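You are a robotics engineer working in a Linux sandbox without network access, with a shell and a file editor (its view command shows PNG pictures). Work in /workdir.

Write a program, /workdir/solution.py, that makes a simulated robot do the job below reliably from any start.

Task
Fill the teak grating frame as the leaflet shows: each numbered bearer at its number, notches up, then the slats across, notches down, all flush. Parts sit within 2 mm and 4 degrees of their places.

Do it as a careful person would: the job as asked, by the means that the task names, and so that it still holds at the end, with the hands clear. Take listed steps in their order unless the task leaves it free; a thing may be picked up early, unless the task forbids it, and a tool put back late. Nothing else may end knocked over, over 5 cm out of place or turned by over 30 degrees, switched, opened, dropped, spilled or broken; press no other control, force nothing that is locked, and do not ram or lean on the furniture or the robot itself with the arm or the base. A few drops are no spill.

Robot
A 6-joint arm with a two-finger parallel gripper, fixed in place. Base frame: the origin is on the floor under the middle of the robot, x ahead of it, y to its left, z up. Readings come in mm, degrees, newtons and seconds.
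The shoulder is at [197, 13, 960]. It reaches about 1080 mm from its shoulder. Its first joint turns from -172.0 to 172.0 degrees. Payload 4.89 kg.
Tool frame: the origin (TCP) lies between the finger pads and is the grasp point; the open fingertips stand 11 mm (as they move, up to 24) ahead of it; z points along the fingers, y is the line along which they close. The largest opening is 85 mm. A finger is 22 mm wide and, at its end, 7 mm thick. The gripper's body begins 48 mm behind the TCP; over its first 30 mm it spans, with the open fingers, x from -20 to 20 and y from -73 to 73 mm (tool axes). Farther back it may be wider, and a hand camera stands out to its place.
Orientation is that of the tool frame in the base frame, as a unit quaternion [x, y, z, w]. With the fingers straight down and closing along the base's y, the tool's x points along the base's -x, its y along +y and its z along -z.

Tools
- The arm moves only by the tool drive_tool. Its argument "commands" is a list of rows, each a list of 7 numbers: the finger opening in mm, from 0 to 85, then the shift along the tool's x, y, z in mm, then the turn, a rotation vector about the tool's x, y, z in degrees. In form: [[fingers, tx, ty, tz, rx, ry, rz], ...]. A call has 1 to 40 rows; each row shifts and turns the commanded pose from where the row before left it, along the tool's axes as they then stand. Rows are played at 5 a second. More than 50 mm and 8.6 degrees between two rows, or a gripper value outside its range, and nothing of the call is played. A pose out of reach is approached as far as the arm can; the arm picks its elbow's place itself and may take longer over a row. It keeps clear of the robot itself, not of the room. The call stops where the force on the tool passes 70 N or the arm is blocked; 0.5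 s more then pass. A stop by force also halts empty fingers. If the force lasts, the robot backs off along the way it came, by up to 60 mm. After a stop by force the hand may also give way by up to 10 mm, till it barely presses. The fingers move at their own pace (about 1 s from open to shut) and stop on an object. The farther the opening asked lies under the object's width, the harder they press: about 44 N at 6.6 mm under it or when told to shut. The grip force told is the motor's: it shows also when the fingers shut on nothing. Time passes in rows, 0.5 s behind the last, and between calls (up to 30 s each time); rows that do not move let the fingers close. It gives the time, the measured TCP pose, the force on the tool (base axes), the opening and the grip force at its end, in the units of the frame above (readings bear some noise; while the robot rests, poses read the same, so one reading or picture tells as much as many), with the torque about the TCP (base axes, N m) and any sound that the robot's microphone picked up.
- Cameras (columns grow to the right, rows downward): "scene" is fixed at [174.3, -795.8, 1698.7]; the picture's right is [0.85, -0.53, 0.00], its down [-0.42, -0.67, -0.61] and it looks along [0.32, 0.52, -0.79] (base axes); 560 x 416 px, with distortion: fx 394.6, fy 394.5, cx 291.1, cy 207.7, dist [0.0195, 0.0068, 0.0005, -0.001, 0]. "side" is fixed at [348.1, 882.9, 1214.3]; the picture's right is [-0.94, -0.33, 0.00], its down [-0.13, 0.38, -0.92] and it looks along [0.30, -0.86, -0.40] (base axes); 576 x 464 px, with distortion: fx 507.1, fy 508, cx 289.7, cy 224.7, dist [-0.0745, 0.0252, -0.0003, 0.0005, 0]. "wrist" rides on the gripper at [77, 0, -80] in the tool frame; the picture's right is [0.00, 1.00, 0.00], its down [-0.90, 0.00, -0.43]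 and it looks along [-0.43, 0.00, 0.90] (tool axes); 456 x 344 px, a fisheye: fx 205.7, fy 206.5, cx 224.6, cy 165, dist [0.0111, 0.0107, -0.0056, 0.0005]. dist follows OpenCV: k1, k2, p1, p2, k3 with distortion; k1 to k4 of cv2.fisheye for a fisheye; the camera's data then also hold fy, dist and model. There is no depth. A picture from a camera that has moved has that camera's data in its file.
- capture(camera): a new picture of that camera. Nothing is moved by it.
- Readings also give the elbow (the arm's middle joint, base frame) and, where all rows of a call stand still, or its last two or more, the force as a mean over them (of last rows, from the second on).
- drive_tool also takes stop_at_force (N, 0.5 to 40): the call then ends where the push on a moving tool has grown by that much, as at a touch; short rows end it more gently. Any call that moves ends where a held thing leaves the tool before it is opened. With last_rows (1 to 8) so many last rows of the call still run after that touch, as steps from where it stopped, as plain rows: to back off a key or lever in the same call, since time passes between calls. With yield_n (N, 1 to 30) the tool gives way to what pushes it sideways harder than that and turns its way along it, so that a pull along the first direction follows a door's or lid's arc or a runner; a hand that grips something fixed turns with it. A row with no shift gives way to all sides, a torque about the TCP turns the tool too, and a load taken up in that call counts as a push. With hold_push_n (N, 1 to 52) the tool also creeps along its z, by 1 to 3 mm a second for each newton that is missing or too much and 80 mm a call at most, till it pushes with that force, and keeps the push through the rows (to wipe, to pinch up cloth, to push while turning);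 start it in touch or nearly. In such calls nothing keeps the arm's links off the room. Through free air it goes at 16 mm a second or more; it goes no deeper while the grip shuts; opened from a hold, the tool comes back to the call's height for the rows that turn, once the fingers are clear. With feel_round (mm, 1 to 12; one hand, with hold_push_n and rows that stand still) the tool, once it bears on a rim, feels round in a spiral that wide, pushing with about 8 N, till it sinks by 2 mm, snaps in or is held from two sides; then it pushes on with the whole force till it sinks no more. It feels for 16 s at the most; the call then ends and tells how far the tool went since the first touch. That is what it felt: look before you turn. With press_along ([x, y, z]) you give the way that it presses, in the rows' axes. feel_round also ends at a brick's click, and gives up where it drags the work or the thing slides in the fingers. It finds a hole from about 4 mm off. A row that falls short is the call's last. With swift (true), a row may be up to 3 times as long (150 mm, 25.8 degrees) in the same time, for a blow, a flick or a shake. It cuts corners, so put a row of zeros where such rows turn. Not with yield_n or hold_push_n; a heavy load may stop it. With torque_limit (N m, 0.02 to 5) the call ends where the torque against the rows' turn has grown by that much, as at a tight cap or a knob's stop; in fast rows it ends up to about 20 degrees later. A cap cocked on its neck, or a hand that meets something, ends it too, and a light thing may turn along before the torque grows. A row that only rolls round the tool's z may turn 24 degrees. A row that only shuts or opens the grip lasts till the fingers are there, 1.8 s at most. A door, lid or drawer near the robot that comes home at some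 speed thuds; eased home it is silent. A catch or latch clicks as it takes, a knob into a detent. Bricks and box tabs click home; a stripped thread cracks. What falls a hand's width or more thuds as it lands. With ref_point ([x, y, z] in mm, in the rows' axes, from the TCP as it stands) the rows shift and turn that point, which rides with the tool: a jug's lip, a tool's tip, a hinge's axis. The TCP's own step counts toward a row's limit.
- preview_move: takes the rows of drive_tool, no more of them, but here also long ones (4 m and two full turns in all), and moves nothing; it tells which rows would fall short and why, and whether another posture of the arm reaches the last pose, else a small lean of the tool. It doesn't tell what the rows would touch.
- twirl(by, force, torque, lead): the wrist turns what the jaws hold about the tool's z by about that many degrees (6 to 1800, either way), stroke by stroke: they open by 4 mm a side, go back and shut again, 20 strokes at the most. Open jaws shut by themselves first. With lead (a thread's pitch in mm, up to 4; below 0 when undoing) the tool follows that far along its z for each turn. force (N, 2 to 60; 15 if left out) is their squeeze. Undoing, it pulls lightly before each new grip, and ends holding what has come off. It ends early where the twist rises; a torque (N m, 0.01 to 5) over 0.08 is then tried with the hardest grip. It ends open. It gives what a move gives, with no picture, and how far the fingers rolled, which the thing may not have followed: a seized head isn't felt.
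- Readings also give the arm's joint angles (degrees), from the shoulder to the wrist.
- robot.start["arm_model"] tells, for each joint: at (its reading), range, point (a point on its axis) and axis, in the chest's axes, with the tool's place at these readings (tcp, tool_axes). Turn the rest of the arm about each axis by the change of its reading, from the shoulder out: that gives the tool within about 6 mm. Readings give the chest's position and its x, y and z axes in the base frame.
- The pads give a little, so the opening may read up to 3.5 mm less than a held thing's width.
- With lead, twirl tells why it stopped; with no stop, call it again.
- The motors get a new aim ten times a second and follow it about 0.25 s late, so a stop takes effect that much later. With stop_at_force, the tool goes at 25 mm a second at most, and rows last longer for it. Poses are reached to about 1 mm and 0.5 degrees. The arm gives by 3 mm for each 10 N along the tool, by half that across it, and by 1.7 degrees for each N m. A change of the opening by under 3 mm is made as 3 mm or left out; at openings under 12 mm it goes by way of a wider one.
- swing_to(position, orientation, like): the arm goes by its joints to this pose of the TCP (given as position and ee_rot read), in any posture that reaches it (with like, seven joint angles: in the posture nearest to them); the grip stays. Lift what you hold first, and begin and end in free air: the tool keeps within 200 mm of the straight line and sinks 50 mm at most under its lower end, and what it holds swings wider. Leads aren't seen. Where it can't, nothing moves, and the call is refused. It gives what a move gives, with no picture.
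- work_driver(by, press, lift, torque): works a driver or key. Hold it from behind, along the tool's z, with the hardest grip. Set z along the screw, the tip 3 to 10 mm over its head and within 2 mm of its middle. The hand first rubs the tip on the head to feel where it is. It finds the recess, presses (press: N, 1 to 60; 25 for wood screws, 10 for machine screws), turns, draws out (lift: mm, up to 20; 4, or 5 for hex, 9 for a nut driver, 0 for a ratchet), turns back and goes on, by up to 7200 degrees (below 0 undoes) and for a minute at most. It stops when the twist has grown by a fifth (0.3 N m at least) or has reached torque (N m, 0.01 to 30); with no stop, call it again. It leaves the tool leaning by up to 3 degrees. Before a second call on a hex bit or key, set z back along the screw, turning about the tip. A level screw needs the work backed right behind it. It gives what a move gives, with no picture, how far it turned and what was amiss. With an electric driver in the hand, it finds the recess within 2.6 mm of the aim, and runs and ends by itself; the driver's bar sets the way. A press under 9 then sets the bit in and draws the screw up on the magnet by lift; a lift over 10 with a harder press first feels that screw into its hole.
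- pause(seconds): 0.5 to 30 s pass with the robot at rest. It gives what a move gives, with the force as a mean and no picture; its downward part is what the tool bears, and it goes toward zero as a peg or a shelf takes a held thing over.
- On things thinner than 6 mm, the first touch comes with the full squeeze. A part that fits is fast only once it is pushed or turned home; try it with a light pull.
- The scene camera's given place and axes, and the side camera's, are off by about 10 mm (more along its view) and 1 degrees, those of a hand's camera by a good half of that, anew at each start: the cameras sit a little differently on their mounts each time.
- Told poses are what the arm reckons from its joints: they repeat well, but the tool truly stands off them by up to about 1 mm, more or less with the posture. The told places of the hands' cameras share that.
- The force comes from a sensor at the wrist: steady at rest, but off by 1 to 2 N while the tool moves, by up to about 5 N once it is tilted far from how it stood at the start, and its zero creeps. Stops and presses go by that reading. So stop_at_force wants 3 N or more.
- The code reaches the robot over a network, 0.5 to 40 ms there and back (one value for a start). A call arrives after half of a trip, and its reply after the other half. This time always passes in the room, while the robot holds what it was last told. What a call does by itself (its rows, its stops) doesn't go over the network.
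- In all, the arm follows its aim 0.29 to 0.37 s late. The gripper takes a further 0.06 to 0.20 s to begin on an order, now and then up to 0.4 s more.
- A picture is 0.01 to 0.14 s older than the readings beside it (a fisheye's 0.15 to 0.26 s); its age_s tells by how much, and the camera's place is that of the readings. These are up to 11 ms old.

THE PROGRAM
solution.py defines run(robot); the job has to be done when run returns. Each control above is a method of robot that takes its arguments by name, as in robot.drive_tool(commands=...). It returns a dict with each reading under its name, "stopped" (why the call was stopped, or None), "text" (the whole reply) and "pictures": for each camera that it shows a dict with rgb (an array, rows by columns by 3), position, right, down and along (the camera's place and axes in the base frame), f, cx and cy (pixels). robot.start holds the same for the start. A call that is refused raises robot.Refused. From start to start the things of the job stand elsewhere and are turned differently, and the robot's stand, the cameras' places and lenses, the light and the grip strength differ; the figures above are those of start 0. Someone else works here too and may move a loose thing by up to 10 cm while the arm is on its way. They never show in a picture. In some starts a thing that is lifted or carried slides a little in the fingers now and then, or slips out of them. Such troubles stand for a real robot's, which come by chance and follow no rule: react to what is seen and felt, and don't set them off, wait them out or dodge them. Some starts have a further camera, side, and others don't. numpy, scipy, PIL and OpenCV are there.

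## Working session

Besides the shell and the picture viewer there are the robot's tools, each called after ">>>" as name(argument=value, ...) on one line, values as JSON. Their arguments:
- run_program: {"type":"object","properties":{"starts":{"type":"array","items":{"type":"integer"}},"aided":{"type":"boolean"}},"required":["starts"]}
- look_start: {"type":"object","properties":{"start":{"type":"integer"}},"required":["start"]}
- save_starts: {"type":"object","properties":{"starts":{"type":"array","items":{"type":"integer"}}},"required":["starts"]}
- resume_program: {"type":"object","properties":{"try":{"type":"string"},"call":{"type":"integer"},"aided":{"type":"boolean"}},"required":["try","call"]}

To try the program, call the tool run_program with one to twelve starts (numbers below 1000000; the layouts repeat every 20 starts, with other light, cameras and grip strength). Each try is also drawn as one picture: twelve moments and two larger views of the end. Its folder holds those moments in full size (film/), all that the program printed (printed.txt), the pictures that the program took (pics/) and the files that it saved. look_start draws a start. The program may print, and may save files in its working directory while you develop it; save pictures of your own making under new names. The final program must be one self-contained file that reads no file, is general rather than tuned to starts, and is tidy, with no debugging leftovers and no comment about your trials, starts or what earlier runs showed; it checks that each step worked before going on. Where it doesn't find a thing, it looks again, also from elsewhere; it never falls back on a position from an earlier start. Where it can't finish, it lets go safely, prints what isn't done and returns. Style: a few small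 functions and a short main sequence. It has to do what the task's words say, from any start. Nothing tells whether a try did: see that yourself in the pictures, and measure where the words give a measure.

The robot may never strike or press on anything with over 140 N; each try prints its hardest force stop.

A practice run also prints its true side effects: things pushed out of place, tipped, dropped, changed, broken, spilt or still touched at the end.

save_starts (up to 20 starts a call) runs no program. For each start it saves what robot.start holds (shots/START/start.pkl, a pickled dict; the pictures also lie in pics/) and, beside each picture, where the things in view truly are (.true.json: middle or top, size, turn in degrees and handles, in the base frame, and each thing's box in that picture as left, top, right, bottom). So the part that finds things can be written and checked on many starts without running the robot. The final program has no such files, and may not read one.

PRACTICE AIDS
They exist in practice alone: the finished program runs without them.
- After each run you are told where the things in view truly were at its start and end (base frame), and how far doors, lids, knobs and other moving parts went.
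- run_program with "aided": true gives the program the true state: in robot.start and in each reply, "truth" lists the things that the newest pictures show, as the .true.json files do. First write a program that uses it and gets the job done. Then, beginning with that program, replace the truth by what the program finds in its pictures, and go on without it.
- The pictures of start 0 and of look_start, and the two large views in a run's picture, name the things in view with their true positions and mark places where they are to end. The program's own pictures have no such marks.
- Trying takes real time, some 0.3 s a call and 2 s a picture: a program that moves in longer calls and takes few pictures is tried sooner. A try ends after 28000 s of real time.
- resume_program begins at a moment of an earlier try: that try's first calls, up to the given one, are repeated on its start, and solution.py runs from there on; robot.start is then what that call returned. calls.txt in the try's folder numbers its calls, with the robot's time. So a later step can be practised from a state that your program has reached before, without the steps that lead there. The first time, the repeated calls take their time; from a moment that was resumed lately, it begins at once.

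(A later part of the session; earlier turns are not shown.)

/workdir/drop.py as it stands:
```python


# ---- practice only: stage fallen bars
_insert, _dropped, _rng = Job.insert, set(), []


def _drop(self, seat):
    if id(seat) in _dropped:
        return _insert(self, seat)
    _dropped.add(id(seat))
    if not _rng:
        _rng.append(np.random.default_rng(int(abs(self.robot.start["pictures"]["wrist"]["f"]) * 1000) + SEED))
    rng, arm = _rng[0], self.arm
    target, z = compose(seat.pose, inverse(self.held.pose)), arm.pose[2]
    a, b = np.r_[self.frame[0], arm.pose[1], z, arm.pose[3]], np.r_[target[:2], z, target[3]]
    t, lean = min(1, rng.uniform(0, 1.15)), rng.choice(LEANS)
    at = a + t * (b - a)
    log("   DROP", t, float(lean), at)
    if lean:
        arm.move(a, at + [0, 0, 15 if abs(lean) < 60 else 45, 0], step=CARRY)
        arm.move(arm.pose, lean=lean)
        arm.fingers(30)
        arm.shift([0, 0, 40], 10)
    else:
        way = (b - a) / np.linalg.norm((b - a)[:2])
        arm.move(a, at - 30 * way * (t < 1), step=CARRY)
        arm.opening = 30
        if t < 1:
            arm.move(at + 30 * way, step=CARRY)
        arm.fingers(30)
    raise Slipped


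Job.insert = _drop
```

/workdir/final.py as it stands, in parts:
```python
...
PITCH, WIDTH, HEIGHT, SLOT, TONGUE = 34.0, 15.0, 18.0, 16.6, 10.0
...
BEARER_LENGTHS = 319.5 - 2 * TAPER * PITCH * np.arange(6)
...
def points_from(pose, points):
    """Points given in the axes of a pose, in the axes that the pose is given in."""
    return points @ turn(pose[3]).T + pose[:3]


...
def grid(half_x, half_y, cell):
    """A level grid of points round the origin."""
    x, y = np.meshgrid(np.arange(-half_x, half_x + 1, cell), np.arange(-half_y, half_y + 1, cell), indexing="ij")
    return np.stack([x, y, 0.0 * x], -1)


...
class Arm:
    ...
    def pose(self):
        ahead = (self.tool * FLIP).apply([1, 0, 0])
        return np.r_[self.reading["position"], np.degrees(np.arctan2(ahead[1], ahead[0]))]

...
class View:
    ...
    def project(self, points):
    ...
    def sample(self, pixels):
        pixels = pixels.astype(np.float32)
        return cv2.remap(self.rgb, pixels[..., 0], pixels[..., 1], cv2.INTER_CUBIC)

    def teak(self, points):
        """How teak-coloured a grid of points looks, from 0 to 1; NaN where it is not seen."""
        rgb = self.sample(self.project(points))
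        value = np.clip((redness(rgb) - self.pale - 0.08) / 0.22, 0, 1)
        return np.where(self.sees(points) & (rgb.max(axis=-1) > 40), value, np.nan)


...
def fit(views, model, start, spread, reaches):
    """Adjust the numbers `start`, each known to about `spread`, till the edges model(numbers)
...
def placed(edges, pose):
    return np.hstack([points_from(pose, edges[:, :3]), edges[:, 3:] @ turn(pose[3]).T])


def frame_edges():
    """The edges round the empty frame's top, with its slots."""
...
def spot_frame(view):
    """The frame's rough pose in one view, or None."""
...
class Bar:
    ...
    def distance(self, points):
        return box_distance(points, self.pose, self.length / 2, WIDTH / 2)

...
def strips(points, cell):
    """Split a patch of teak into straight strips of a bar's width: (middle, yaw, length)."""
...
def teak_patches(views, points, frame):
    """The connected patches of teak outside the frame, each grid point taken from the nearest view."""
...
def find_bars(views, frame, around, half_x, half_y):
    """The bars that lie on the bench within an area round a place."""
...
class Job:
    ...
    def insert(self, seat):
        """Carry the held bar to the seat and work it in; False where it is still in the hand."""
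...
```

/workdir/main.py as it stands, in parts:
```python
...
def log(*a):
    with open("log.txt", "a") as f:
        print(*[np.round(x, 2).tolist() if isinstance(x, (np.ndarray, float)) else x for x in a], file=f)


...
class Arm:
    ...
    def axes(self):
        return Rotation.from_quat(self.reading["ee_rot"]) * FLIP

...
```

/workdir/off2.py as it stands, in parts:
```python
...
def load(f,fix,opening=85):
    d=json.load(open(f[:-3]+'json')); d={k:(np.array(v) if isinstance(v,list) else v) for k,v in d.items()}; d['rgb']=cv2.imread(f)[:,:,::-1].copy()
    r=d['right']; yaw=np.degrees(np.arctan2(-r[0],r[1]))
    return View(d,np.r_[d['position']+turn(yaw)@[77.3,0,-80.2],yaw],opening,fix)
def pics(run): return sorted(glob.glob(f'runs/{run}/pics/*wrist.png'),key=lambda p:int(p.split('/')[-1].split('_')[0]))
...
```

View /tmp/ends031.png

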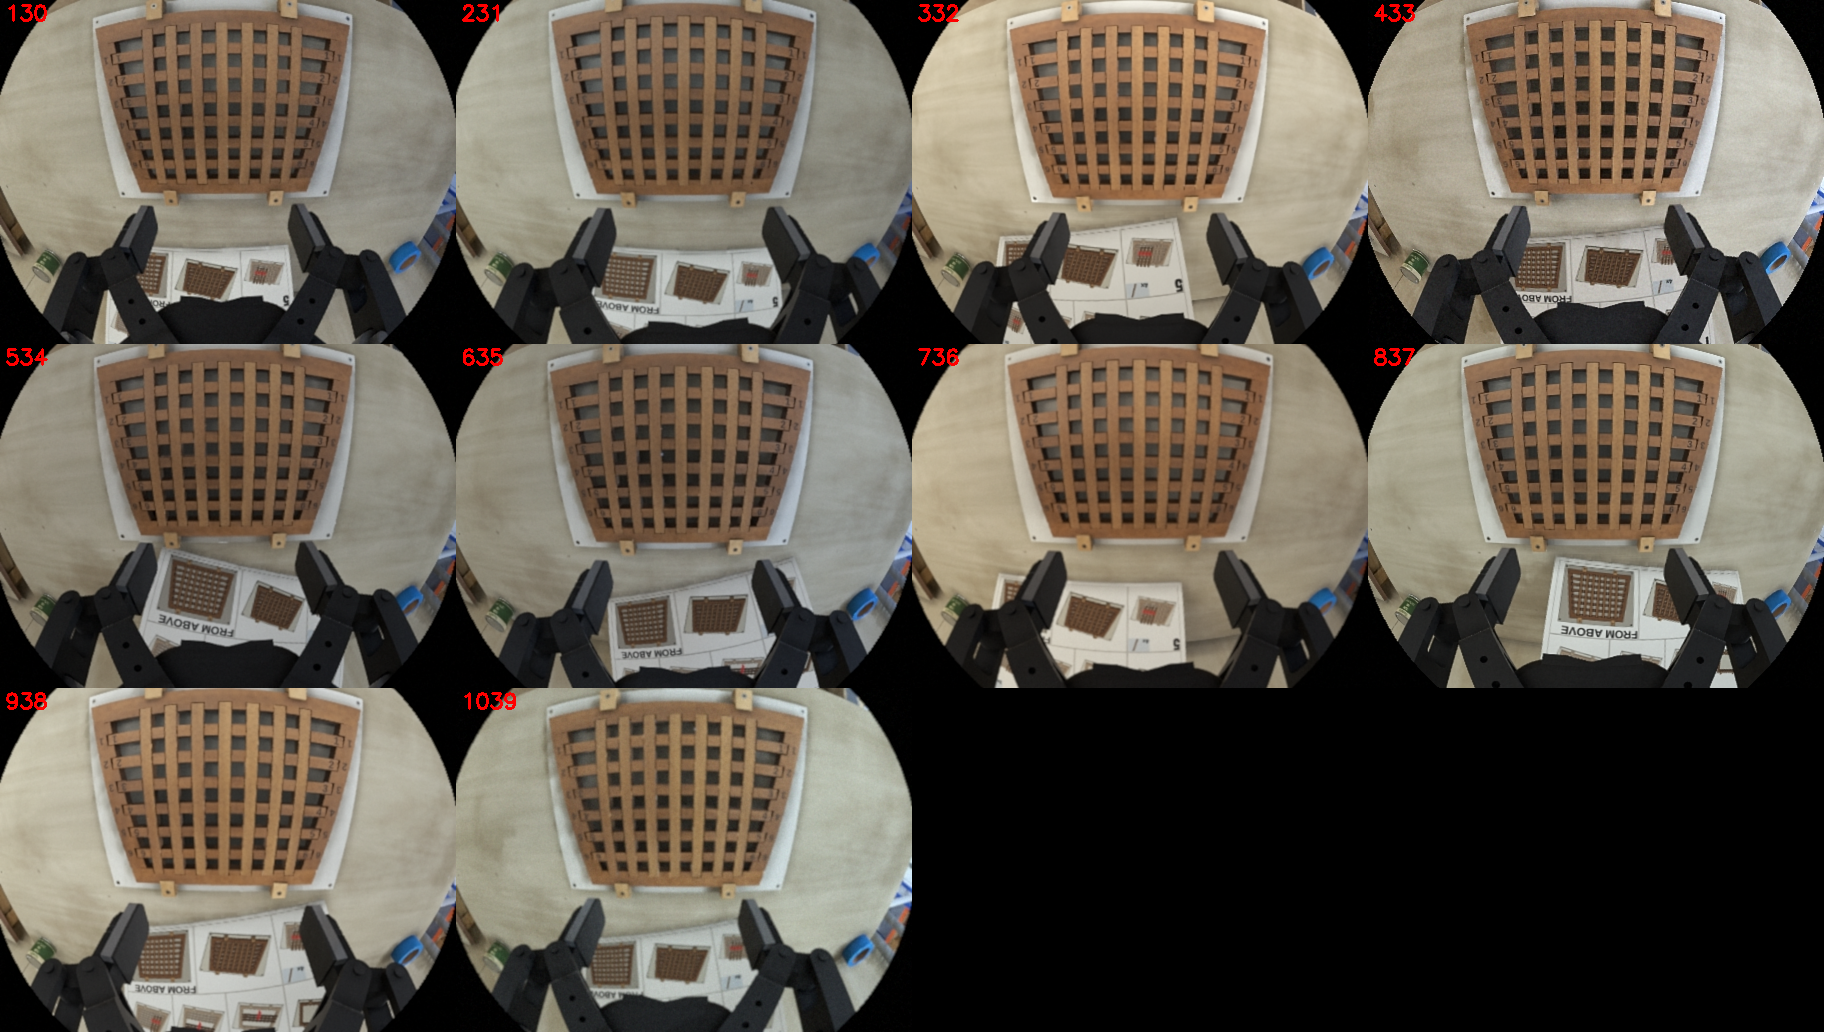

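```bash
cd /workdir && cat > /tmp/seq.py <<'E'
import glob,json,cv2,numpy as np,os,re
out={}
for d in sorted(glob.glob('runs/030_*'))+sorted(glob.glob('runs/031_*')):
    fs=sorted(glob.glob(d+'/pics/*wrist.json'),key=lambda f:int(os.path.basename(f).split('_')[0]))
    z=[json.load(open(f))['position'][2]-80-767 for f in fs]
    ev=[]
    for i in range(11,len(z)-2):
        if abs(z[i]-240)<8 and abs(z[i+1]-160)<8 and abs(z[i+2]-120)<8: ev.append(i)
    surveys=sum(abs(v-290)<8 for v in z[11:])/6
    print(d,len(fs),'surveys',round(surveys,1),'tracks',[(os.path.basename(fs[i])[:3],round(z[i-1])) for i in ev])
    out[d]=[[fs[j][:-5]+'.png' for j in (i-1,i,i+2)] for i in ev]
json.dump(out,open('/tmp/ev.json','w'))
E
python3 /tmp/seq.py
```

```text
runs/030_start1029 67 surveys 1.0 tracks [('351', 35), ('439', 35)]
runs/030_start120 62 surveys 1.0 tracks [('107', 25)]
runs/030_start221 57 surveys 1.0 tracks []
runs/030_start322 65 surveys 1.0 tracks [('113', 25), ('141', 121)]
runs/030_start423 101 surveys 4.0 tracks [('284', 240), ('481', 35), ('535', 36)]
runs/030_start524 62 surveys 1.0 tracks [('383', 35)]
runs/030_start625 57 surveys 1.0 tracks []
runs/030_start726 57 surveys 1.0 tracks []
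runs/030_start827 57 surveys 1.0 tracks []
runs/030_start928 76 surveys 1.0 tracks [('369', 55), ('395', 121), ('445', 56), ('470', 120)]
runs/031_start1039 67 surveys 1.0 tracks [('226', 25), ('401', 35)]
runs/031_start130 57 surveys 1.0 tracks []
runs/031_start231 72 surveys 1.0 tracks [('242', 35), ('268', 34), ('342', 34)]
runs/031_start332 67 surveys 1.0 tracks [('165', 25), ('194', 25)]
runs/031_start433 85 surveys 1.0 tracks [('144', 25), ('172', 120), ('201', 120), ('250', 24), ('269', 120), ('288', 120), ('310', 120), ('342', 121)]
runs/031_start534 73 surveys 2.0 tracks [('305', 36), ('412', 36)]
runs/031_start635 67 surveys 1.0 tracks [('110', 26), ('278', 35)]
runs/031_start736 67 surveys 1.0 tracks [('102', 25), ('136', 25)]
runs/031_start837 57 surveys 1.0 tracks []
runs/031_start938 78 surveys 2.0 tracks [('216', 25), ('370', 35), ('472', 35)]
```

```bash
cd /workdir && python3 - <<'E'
import json,cv2,numpy as np,os
ev=json.load(open('/tmp/ev.json'))
for run in ('030','031'):
    ims=[]
    for d,es in ev.items():
        if '/'+run not in d: continue
        for e in es:
            im=cv2.imread(e[1]); im=cv2.resize(im,None,fx=0.8,fy=0.8,interpolation=cv2.INTER_AREA)
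            cv2.putText(im,d.split('start')[1]+' #'+os.path.basename(e[1])[:3],(5,20),0,0.6,(0,0,255),2); ims.append(im)
    while len(ims)%5: ims.append(np.zeros_like(ims[0]))
    cv2.imwrite(f'/tmp/ev{run}.png',np.vstack([np.hstack(ims[i:i+5]) for i in range(0,len(ims),5)]))
E
```

```text
(no output)
```

View /tmp/ev030.png

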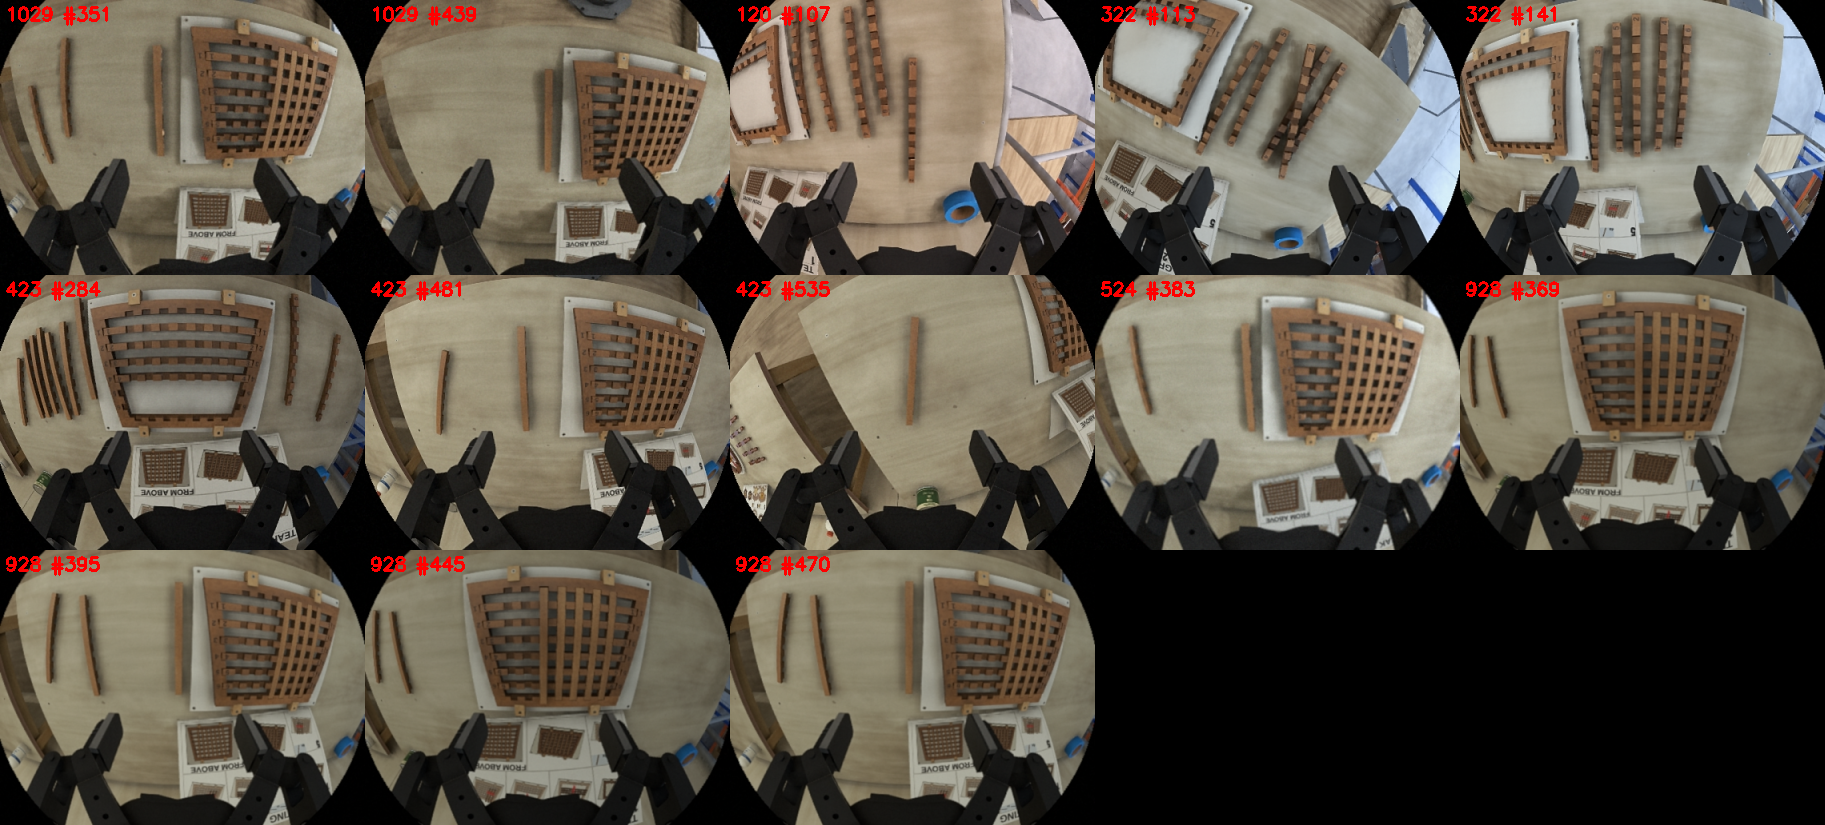

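View /tmp/ev031.png

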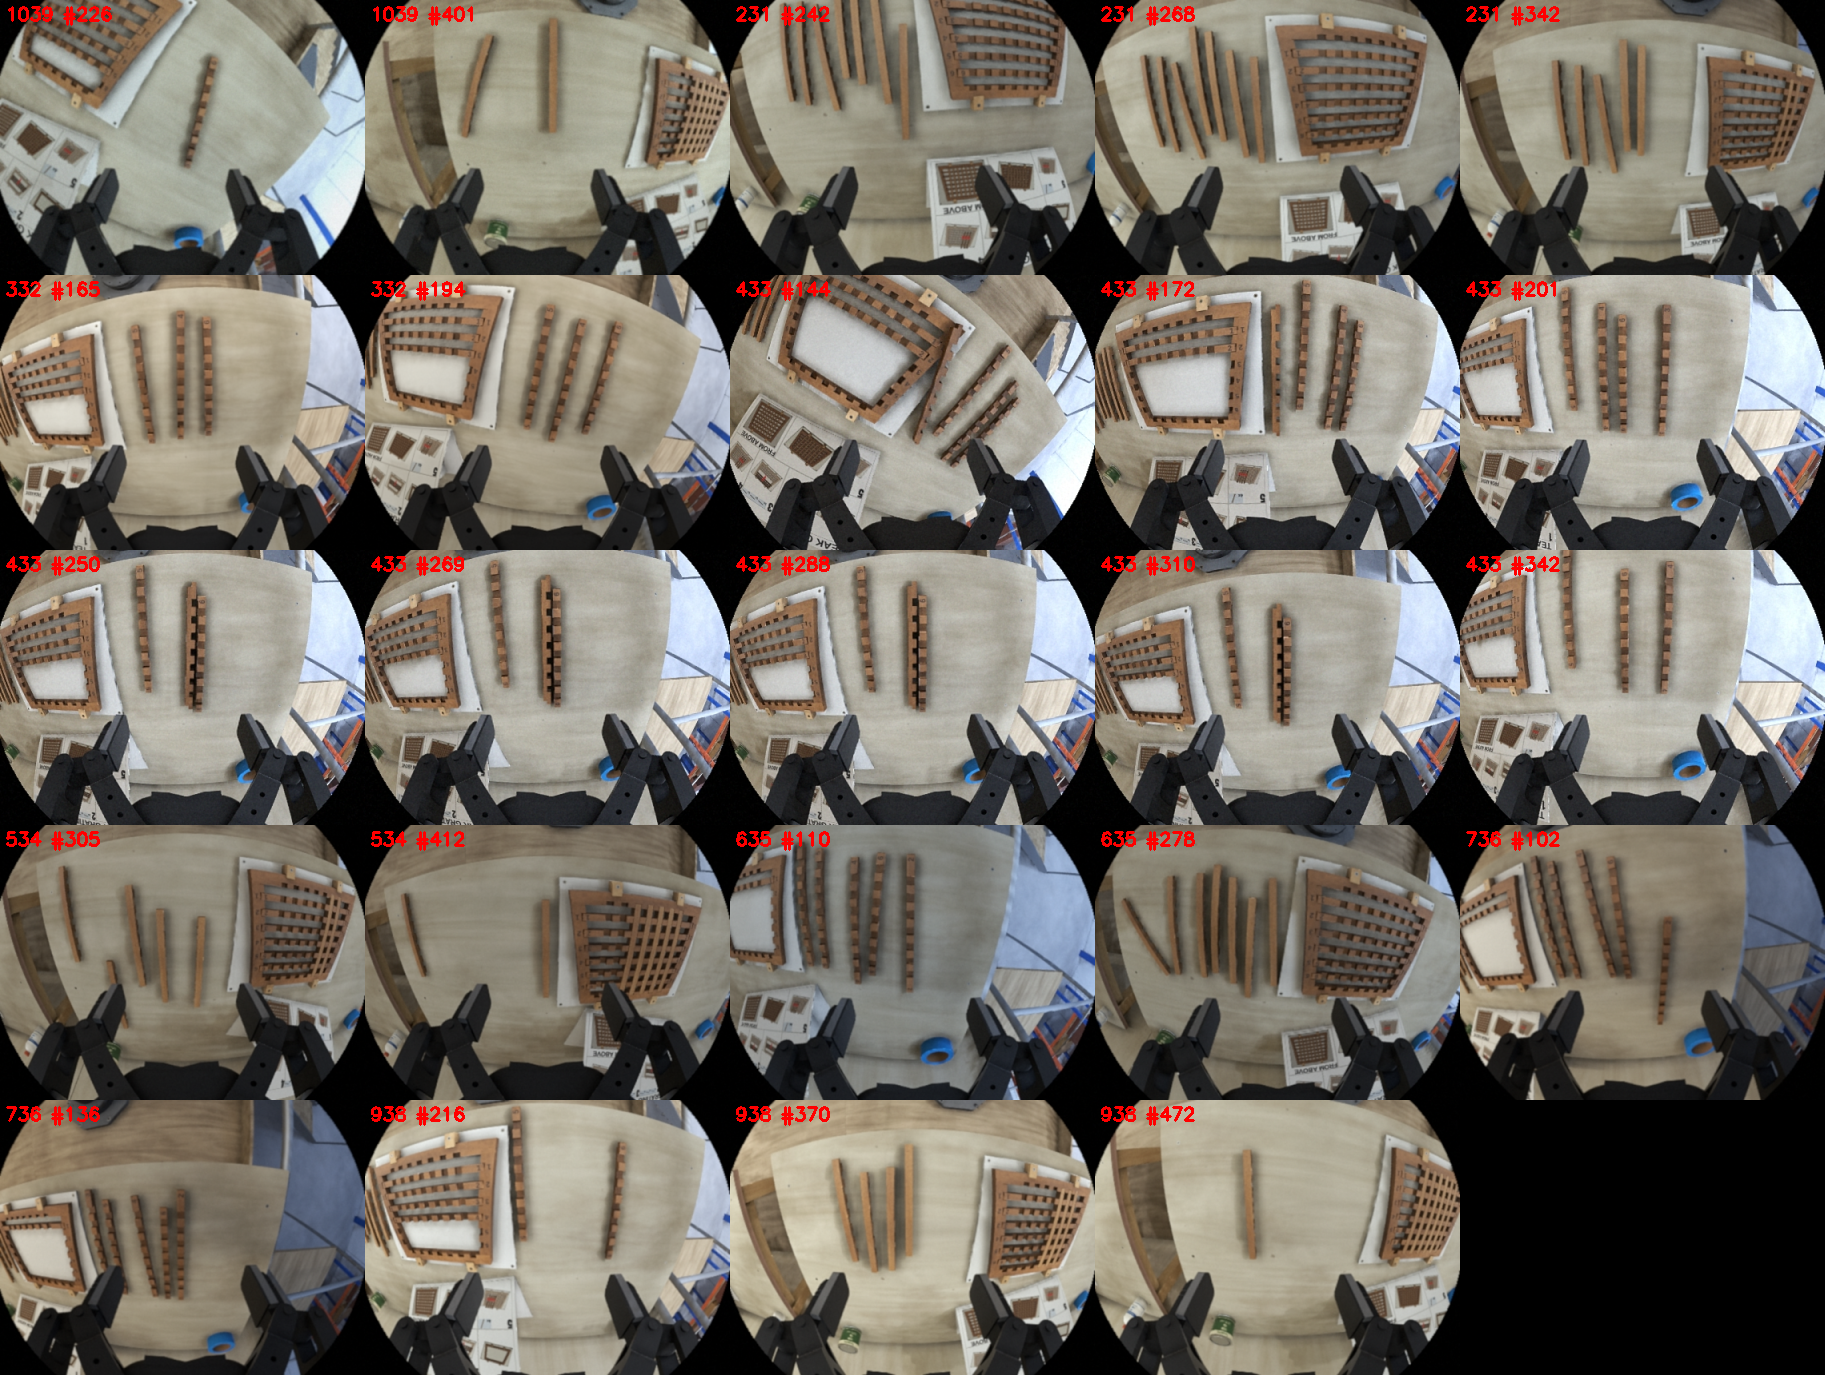

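```bash
cd /workdir && python3 - <<'E'
import json,os,glob,numpy as np
ev=json.load(open('/tmp/ev.json'))
for d,es in ev.items():
    if not es: continue
    calls=[l.split() for l in open(d+'/calls.txt') if l[0].isdigit()]
    caps=[i for i,c in enumerate(calls) if c[3]=='capture']
    fs=sorted(glob.glob(d+'/pics/*wrist.png'),key=lambda f:int(os.path.basename(f).split('_')[0]))[1:]
    for e in es:
        k=fs.index(e[1]); a,b=caps[k-1],caps[k]
        t=[float(c[1]) for c in calls[a:b]]
        p0=json.load(open(e[0][:-4]+'.json'))['position']; p1=json.load(open(e[1][:-4]+'.json'))['position']
        print(d[5:],os.path.basename(e[1])[:3],'n',b-a-1,'z0',round(p0[2]-847),'dxy',np.round(np.subtract(p1,p0)[:2]).astype(int),np.round(np.diff(t),1).tolist())
E
grep -il "left the tool\|slip" runs/03[01]_*/pics/*.json runs/03[01]_*/film/* 2>/dev/null | head; ls runs/031_start433/film | head -20
```

```text
030_start1029 351 n 7 z0 35 dxy [-24 208] [1.2, 1.6, 1.4, 1.2, 2.4, 2.0, 1.0]
030_start1029 439 n 12 z0 35 dxy [-62 360] [1.3, 1.1, 1.5, 1.4, 1.2, 4.0, 1.0, 6.0, 1.2, 1.2, 2.0, 1.0]
030_start120 107 n 3 z0 25 dxy [-1 -1] [1.0, 2.0, 1.0]
030_start322 113 n 8 z0 25 dxy [  -1 -178] [1.3, 2.1, 1.4, 1.3, 2.1, 1.1, 2.1, 1.1]
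030_start322 141 n 17 z0 121 dxy [-14 -39] [4.9, 4.1, 1.3, 1.0, 1.7, 3.3, 1.5, 2.7, 1.4, 1.8, 1.1, 8.6, 2.3, 1.2, 1.3, 2.1, 1.1]
030_start423 284 n 2 z0 240 dxy [ 17 277] [5.5, 1.0]
030_start423 481 n 8 z0 35 dxy [  7 189] [1.3, 1.2, 1.4, 1.5, 1.2, 2.5, 2.1, 1.0]
030_start423 535 n 9 z0 36 dxy [1 2] [1.2, 1.3, 1.2, 1.2, 1.5, 1.4, 1.4, 2.0, 1.0]
030_start524 383 n 7 z0 35 dxy [ 65 277] [1.3, 1.5, 1.7, 1.3, 3.9, 2.1, 1.1]
030_start928 369 n 15 z0 55 dxy [29  1] [1.3, 1.3, 3.3, 5.7, 5.7, 5.7, 5.7, 1.3, 1.1, 1.1, 1.8, 1.3, 1.1, 2.1, 1.1]
030_start928 395 n 17 z0 121 dxy [ -13 -201] [5.2, 4.2, 1.3, 1.1, 1.5, 2.8, 1.5, 2.8, 1.2, 2.8, 1.1, 8.7, 1.6, 1.3, 1.3, 2.1, 1.1]
030_start928 445 n 14 z0 56 dxy [24 -2] [1.3, 1.3, 3.2, 5.7, 5.7, 5.7, 1.3, 1.1, 1.1, 1.7, 1.3, 1.1, 2.1, 1.1]
030_start928 470 n 17 z0 120 dxy [ -13 -200] [4.7, 4.2, 1.3, 1.1, 1.7, 3.0, 1.5, 2.7, 1.3, 2.8, 1.1, 8.7, 1.6, 1.3, 1.3, 2.1, 1.1]
031_start1039 226 n 8 z0 25 dxy [   4 -207] [1.3, 2.2, 1.5, 1.3, 2.4, 1.1, 2.0, 1.1]
031_start1039 401 n 3 z0 35 dxy [0 0] [1.1, 2.0, 1.1]
031_start231 242 n 3 z0 35 dxy [1 1] [1.0, 2.1, 1.1]
031_start231 268 n 7 z0 34 dxy [-78  43] [1.3, 1.5, 1.4, 1.3, 1.8, 2.1, 1.0]
031_start231 342 n 6 z0 34 dxy [0 0] [1.3, 1.5, 1.4, 1.3, 2.0, 1.1]
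031_start332 165 n 9 z0 25 dxy [0 1] [1.2, 1.3, 1.3, 2.0, 1.5, 1.3, 1.0, 2.1, 1.0]
031_start332 194 n 9 z0 25 dxy [ 35 -85] [1.3, 1.2, 2.3, 1.4, 1.3, 1.6, 1.1, 2.1, 1.0]
031_start433 144 n 9 z0 25 dxy [ -36 -148] [1.3, 1.3, 2.4, 1.5, 1.3, 2.6, 1.1, 2.1, 1.1]
031_start433 172 n 17 z0 120 dxy [ 4 51] [5.5, 4.3, 1.4, 1.1, 1.9, 3.3, 1.6, 2.7, 1.5, 1.8, 1.1, 8.7, 2.4, 2.3, 1.6, 2.1, 1.1]
031_start433 201 n 18 z0 120 dxy [ -6 217] [4.7, 6.3, 1.3, 1.1, 1.8, 2.5, 1.5, 2.7, 1.5, 3.6, 2.8, 8.7, 2.1, 2.3, 2.7, 2.7, 2.2, 1.1]
031_start433 250 n 7 z0 24 dxy [0 0] [1.3, 2.2, 1.5, 1.4, 1.1, 2.1, 1.1]
031_start433 269 n 10 z0 120 dxy [12  0] [4.9, 6.1, 1.4, 1.1, 1.7, 1.8, 1.1, 1.4, 2.3, 1.1]
031_start433 288 n 10 z0 120 dxy [-12  -1] [4.8, 6.6, 1.3, 1.1, 1.7, 1.9, 1.1, 1.3, 2.1, 1.2]
031_start433 310 n 14 z0 120 dxy [-56   4] [4.9, 6.3, 1.3, 1.5, 1.4, 6.2, 1.4, 1.1, 1.5, 1.8, 1.1, 1.3, 2.1, 1.1]
031_start433 342 n 22 z0 121 dxy [53 57] [4.6, 6.2, 1.3, 1.5, 1.4, 6.6, 1.3, 1.1, 1.7, 2.5, 1.5, 2.7, 1.5, 2.0, 2.7, 8.8, 1.9, 2.3, 2.7, 2.5, 2.2, 1.1]
031_start534 305 n 3 z0 36 dxy [ 0 -1] [1.1, 2.1, 1.0]
031_start534 412 n 12 z0 36 dxy [-184  266] [1.3, 1.2, 1.4, 1.5, 1.3, 3.6, 1.1, 6.1, 1.3, 1.2, 2.1, 1.0]
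031_start635 110 n 10 z0 26 dxy [-1  2] [1.3, 1.2, 1.2, 1.2, 2.3, 1.4, 1.3, 1.0, 2.0, 1.1]
031_start635 278 n 6 z0 35 dxy [0 1] [1.2, 1.5, 1.4, 1.2, 2.1, 1.0]
031_start736 102 n 3 z0 25 dxy [-30 -25] [1.1, 2.1, 1.1]
031_start736 136 n 11 z0 25 dxy [-168  -69] [1.3, 2.1, 1.7, 1.3, 2.5, 1.1, 5.9, 1.3, 1.5, 2.1, 1.1]
031_start938 216 n 3 z0 25 dxy [0 2] [1.0, 2.0, 1.0]
031_start938 370 n 7 z0 35 dxy [-2  0] [1.2, 1.2, 1.4, 1.4, 1.2, 2.0, 1.0]
031_start938 472 n 7 z0 35 dxy [64 61] [1.2, 1.4, 1.4, 1.2, 1.6, 2.0, 1.0]
00_0s.png
01_35s.png
02_75s.png
03_110s.png
04_160s.png
05_226s.png
06_327s.png
07_449s.png
08_626s.png
09_735s.png
10_863s.png
11_962s.png
```

```bash
cd /workdir && python3 - <<'E'
import json,cv2,numpy as np,os,glob
ev=json.load(open('/tmp/ev.json'))
e=ev['runs/030_start928']
fs=[e[0][0],e[0][2],e[2][0],e[2][2]]
al=sorted(glob.glob('runs/030_start423/pics/*wrist.png'),key=lambda f:int(os.path.basename(f).split('_')[0]))
k=al.index(ev['runs/030_start423'][0][1])
for f in al[k-30:k+6]:
    p=json.load(open(f[:-4]+'.json'))['position']; print(os.path.basename(f)[:3],round(p[1]),round(p[2]-847),end=' | ')
fs+=[al[k-8],al[k+2]]
ims=[]
for f in fs:
    im=cv2.resize(cv2.imread(f),None,fx=1.4,fy=1.4,interpolation=cv2.INTER_CUBIC)
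    cv2.putText(im,f.split('start')[1][:3]+' #'+os.path.basename(f)[:3],(5,20),0,0.6,(0,0,255),2); ims.append(im)
cv2.imwrite('/tmp/d.png',np.vstack([np.hstack(ims[:3]),np.hstack(ims[3:])]))
E
```

```text
186 460 290 | 190 310 291 | 193 -210 291 | 196 -360 290 | 199 -510 289 | 203 480 162 | 206 310 162 | 209 -176 162 | 212 -227 162 | 216 573 293 | 219 460 290 | 222 311 290 | 225 -211 291 | 228 -360 291 | 232 -510 291 | 235 480 156 | 239 -381 162 | 242 -176 162 | 245 -226 161 | 248 610 292 | 251 460 291 | 255 310 290 | 258 -210 289 | 261 -360 290 | 264 -510 290 | 268 481 160 | 271 311 162 | 274 -177 159 | 277 -228 162 | 280 -227 240 | 284 50 240 | 287 281 160 | 290 308 121 | 298 308 161 | 301 308 25 | 308 -43 48 | 
```

View /tmp/d.png

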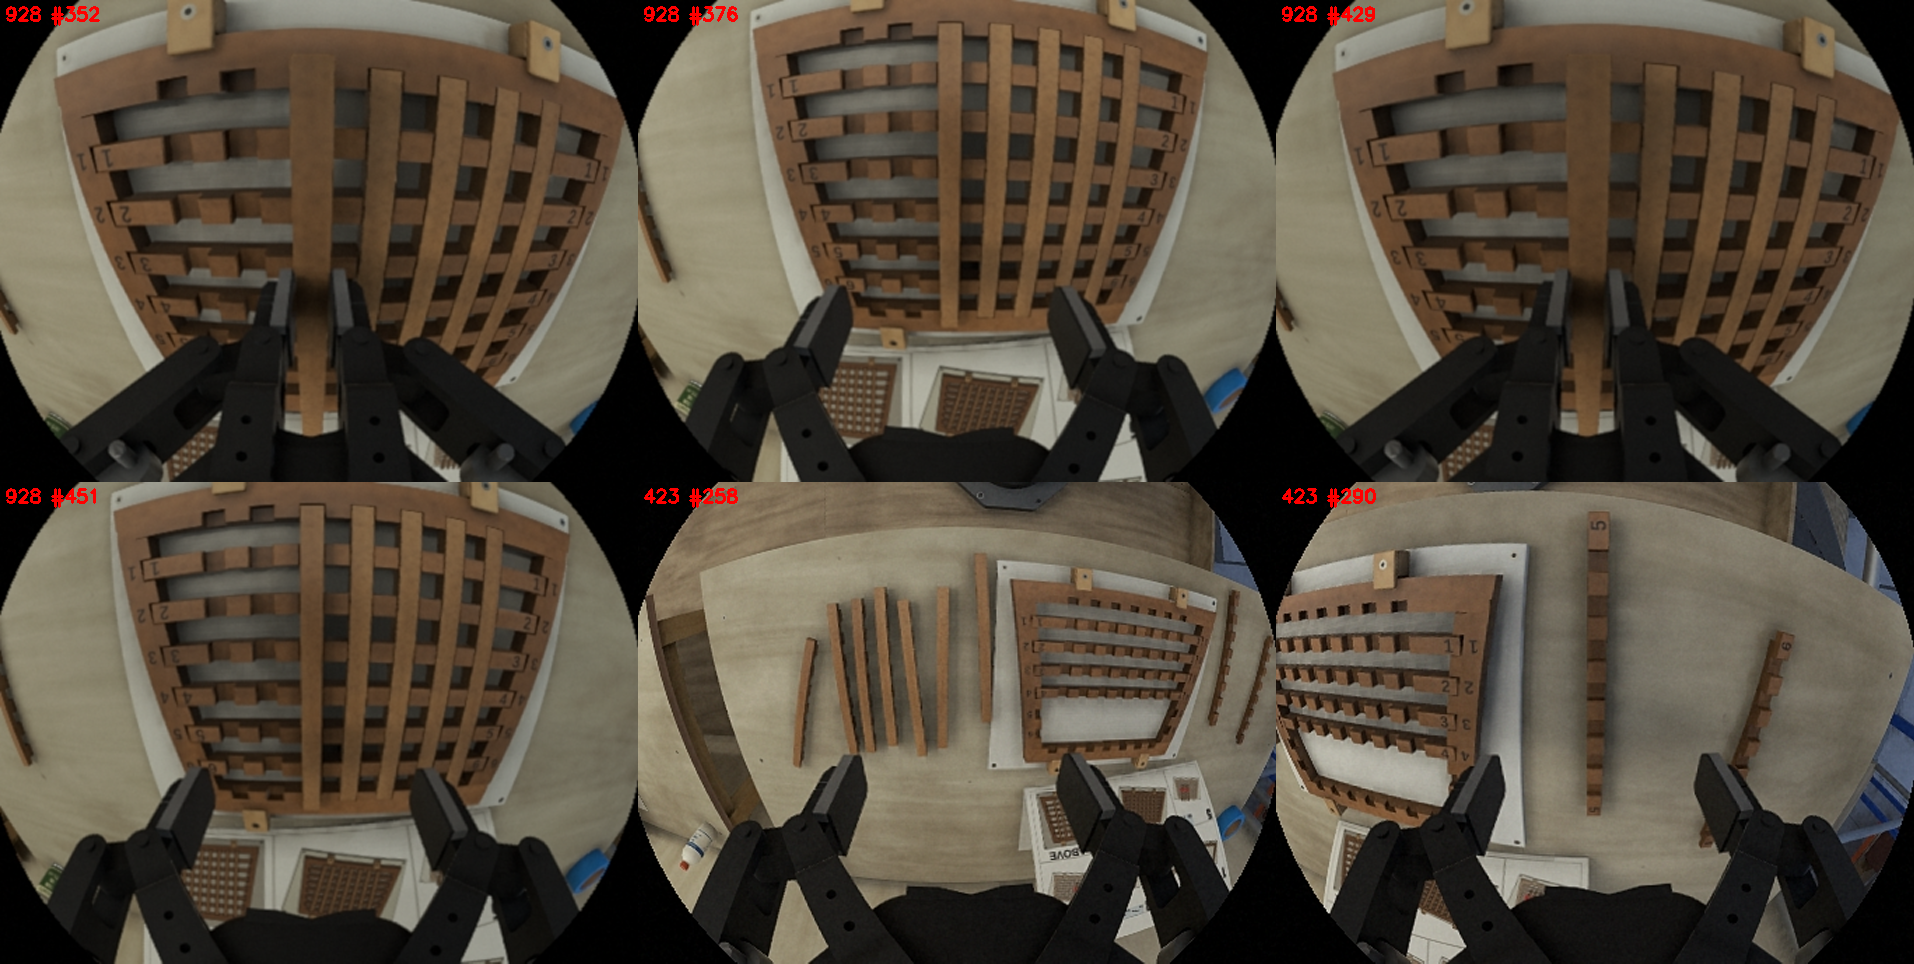

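```bash
cd /workdir && cat off2.py; cat mk.py | head -60; cat ed.py
```

```text
import glob,json
import numpy as np, cv2
from final import *
np.set_printoptions(suppress=True,precision=1,linewidth=200)
def load(f,fix,opening=85):
    d=json.load(open(f[:-3]+'json')); d={k:(np.array(v) if isinstance(v,list) else v) for k,v in d.items()}; d['rgb']=cv2.imread(f)[:,:,::-1].copy()
    r=d['right']; yaw=np.degrees(np.arctan2(-r[0],r[1]))
    return View(d,np.r_[d['position']+turn(yaw)@[77.3,0,-80.2],yaw],opening,fix)
def pics(run): return sorted(glob.glob(f'runs/{run}/pics/*wrist.png'),key=lambda p:int(p.split('/')[-1].split('_')[0]))
def calib(run):
    c=[l for l in open(f'runs/{run}/log.txt') if l.startswith('calib')][-1]; return np.array(eval(c[6:c.index(']')+1]))
def arr(l,k=0):
    import re
    return np.array(eval(re.findall(r'\[[^\]]*\]',l)[k]))
def replay(run):
    P=pics(run); n=calib(run); V={};v=None;pales=[]
    for l in open(f'runs/{run}/log.txt'):
        if l.startswith('view'):
            k=int(l.split()[1]); v=load(P[k],n[4:],float(l.split()[-1])); v.lines=[]; V[k]=v; pales.append(v.pale); v.pale=np.median(pales)
        elif v is not None: v.lines.append(l)
    return n,V
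import sys
s=open('final.py').read()
if len(sys.argv)>1: s+=open('trace.py').read()
if len(sys.argv)>2: s+=open('drop.py').read()+f'SEED={sys.argv[1]}\nLEANS={sys.argv[2]}\n'
open('solution.py','w').write(s)
s=open('final.py').read()
def sub(a,b,count=1):
    global s
    assert s.count(a)>=1,a
    s=s.replace(a,b,count)
def between(a,b,new):
    global s
    i=s.index(a); j=s.index(b,i) if b else len(s)
    s=s[:i]+new+s[j:]
def save(): open('final.py','w').write(s)
```

```bash
cd /workdir && cat > off3.py <<'E'
from off2 import *
def setup(run):
    P=pics(run); fix=np.zeros(6); V=[];pales=[]
    for f in P[1:]:
        v=load(f,fix); v.name=f.split('/')[-1][:3]; pales.append(v.pale); v.pale=np.median(pales); V.append(v)
    edges=frame_edges(); frame=spot_frame(V[0])
    g=[frame+[dx,0,dz,0] for dx in (0,8,-8) for dz in range(-36,37,12)]
    frame,_=max([fit([V[1]],lambda p:placed(edges,p),x,30,(9,6,4,3,2)) for x in g],key=lambda r:r[1])
    fix[3:]=V[1].axes.inv().apply([0,0,767-frame[2]]); frame[2]=767
    def model(n): fix[:]=n[4:]; return placed(edges,n[:4])
    for k in range(3,11):
        n,s=fit(V[1:k],model,np.r_[frame,fix],[5,5,.001,1,.5,.5,.5,5,5,5],(7,4,2,1.5)); frame=n[:4]
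    return frame,V
def ripple(bar,view):
    colours = view.sample(view.project(points_from(bar.pose, grid(2.5 * PITCH, 4, 1))))
    shade = np.log(np.maximum(colours, 8))
    wave = np.exp(2j * np.pi * np.arange(len(shade)) / PITCH) / len(shade)
    return np.median(abs(np.einsum("xyc,x->yc", shade - shade.mean(axis=0), wave)).mean(axis=1))
if __name__=='__main__':
    frame,V=setup('030_start423'); print(frame)
    for v in V:
        h=v.place[2]-847
        if 150<h<175 and 150<int(v.name)<310:
            bars=find_bars([v],frame,v.hand,270,270)
            print(v.name,v.hand,[(b.pose.round(1).tolist(),round(b.length,1),round(ripple(b,v),3)) for b in bars if b.distance(v.hand[:3])<30])
    print(BEARER_LENGTHS)
E
python3 off3.py
```

```text
[652.8  49.9 767.   -0.1]
155 [648.3 423.2 927.4  -2.5] [([655.5, 421.9, 758.0, -2.2], np.float64(287.7), np.float64(0.134))]
203 [650.5 480.4 929.1  -0. ] [([658.3, 481.0, 758.0, 0.3], np.float64(268.0), np.float64(0.125))]
206 [607.2 318.3 928.4   6. ] [([615.5, 319.9, 758.0, 5.7], np.float64(247.2), np.float64(0.11))]
209 [ 589.6 -170.2  928.5    4.1] [([600.2, -170.6, 758.0, 3.8], np.float64(241.2), np.float64(0.004))]
212 [ 637.  -228.8  928.8   -1.6] [([645.2, -228.6, 758.0, -1.3], np.float64(241.7), np.float64(0.006))]
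235 [651.5 480.1 923.1   0.2] [([658.5, 480.9, 758.0, 0.3], np.float64(267.4), np.float64(0.141))]
239 [ 650.8 -380.3  928.8    0.3] [([655.4, -346.3, 758.0, -1.6], np.float64(241.5), np.float64(0.004)), ([659.1, -380.0, 758.0, 0.1], np.float64(241.6), np.float64(0.007))]
242 [ 594.4 -171.   928.3    3.5] [([600.7, -170.8, 758.0, 3.6], np.float64(242.1), np.float64(0.004))]
245 [ 636.5 -227.8  927.6   -1.3] [([645.2, -228.5, 758.0, -1.4], np.float64(241.1), np.float64(0.006))]
268 [648.4 480.8 927.3   0.1] [([658.5, 480.7, 758.0, 0.3], np.float64(267.1), np.float64(0.142))]
271 [607.4 318.9 928.3   5.5] [([617.7, 320.2, 758.0, 5.6], np.float64(241.4), np.float64(0.118))]
274 [ 593.4 -170.4  926.1    4.7] [([600.0, -170.6, 758.0, 3.7], np.float64(241.5), np.float64(0.003))]
277 [ 635.3 -230.   928.5   -1.6] [([645.9, -228.8, 758.0, -1.5], np.float64(242.3), np.float64(0.006))]
287 [491.8 290.2 927.2   6.9] [([599.4, 317.9, 758.0, 5.8], np.float64(279.3), np.float64(0.164))]
298 [582.4 316.  927.7   5.8] [([599.5, 318.1, 758.0, 5.6], np.float64(277.8), np.float64(0.122))]
[319.5 309.3 299.1 288.9 278.7 268.5]
```

```bash
cd /workdir && cat > /tmp/dbg.py <<'E'
import sys; sys.path.insert(0,'/workdir')
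from off3 import *
frame,V=setup('030_start423')
rows=[]
for name in ('206','271','298','190'):
    v=[v for v in V if v.name==name][0]
    pts=grid(200,40,1.5)+[600,318,749]
    t=v.teak(pts); rgb=v.sample(v.project(pts))
    m=np.dstack([np.nan_to_num(t)*255]*3); m[np.isnan(t)]=(255,0,0)
    pat=np.zeros_like(m)
    P=teak_patches([v],grid(270,270,1.5)+[600,318,749],frame)
    for i,p in enumerate(P):
        ij=((p-pts[0,0,:2])/1.5).round().astype(int); ok=(ij>=0).all(1)&(ij[:,0]<m.shape[0])&(ij[:,1]<m.shape[1])
        pat[ij[ok,0],ij[ok,1]]=[(0,255,0),(0,255,255),(255,255,0),(255,0,255)][i%4]
        print(name,[(a.round(),b,round(c)) for a,b,c in strips(p,1.5)])
    rows.append(np.hstack([np.clip(rgb[...,::-1],0,255),m,pat]))
cv2.imwrite('/tmp/d.png',cv2.resize(np.hstack(rows).astype(np.uint8),None,fx=2.8,fy=2.8,interpolation=cv2.INTER_NEAREST))
E
python3 /tmp/dbg.py
```

```text
206 [(array([620., 321.]), np.float64(6.0), 251)]
206 [(array([592., 477.]), np.float64(1.0), 135)]
271 [(array([620., 321.]), np.float64(5.0), 250)]
271 [(array([593., 478.]), np.float64(0.0), 135)]
298 [(array([603., 318.]), np.float64(5.0), 288)]
298 []
190 [(array([617., 320.]), np.float64(6.0), 248)]
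190 [(array([658., 479.]), np.float64(0.0), 268)]
```

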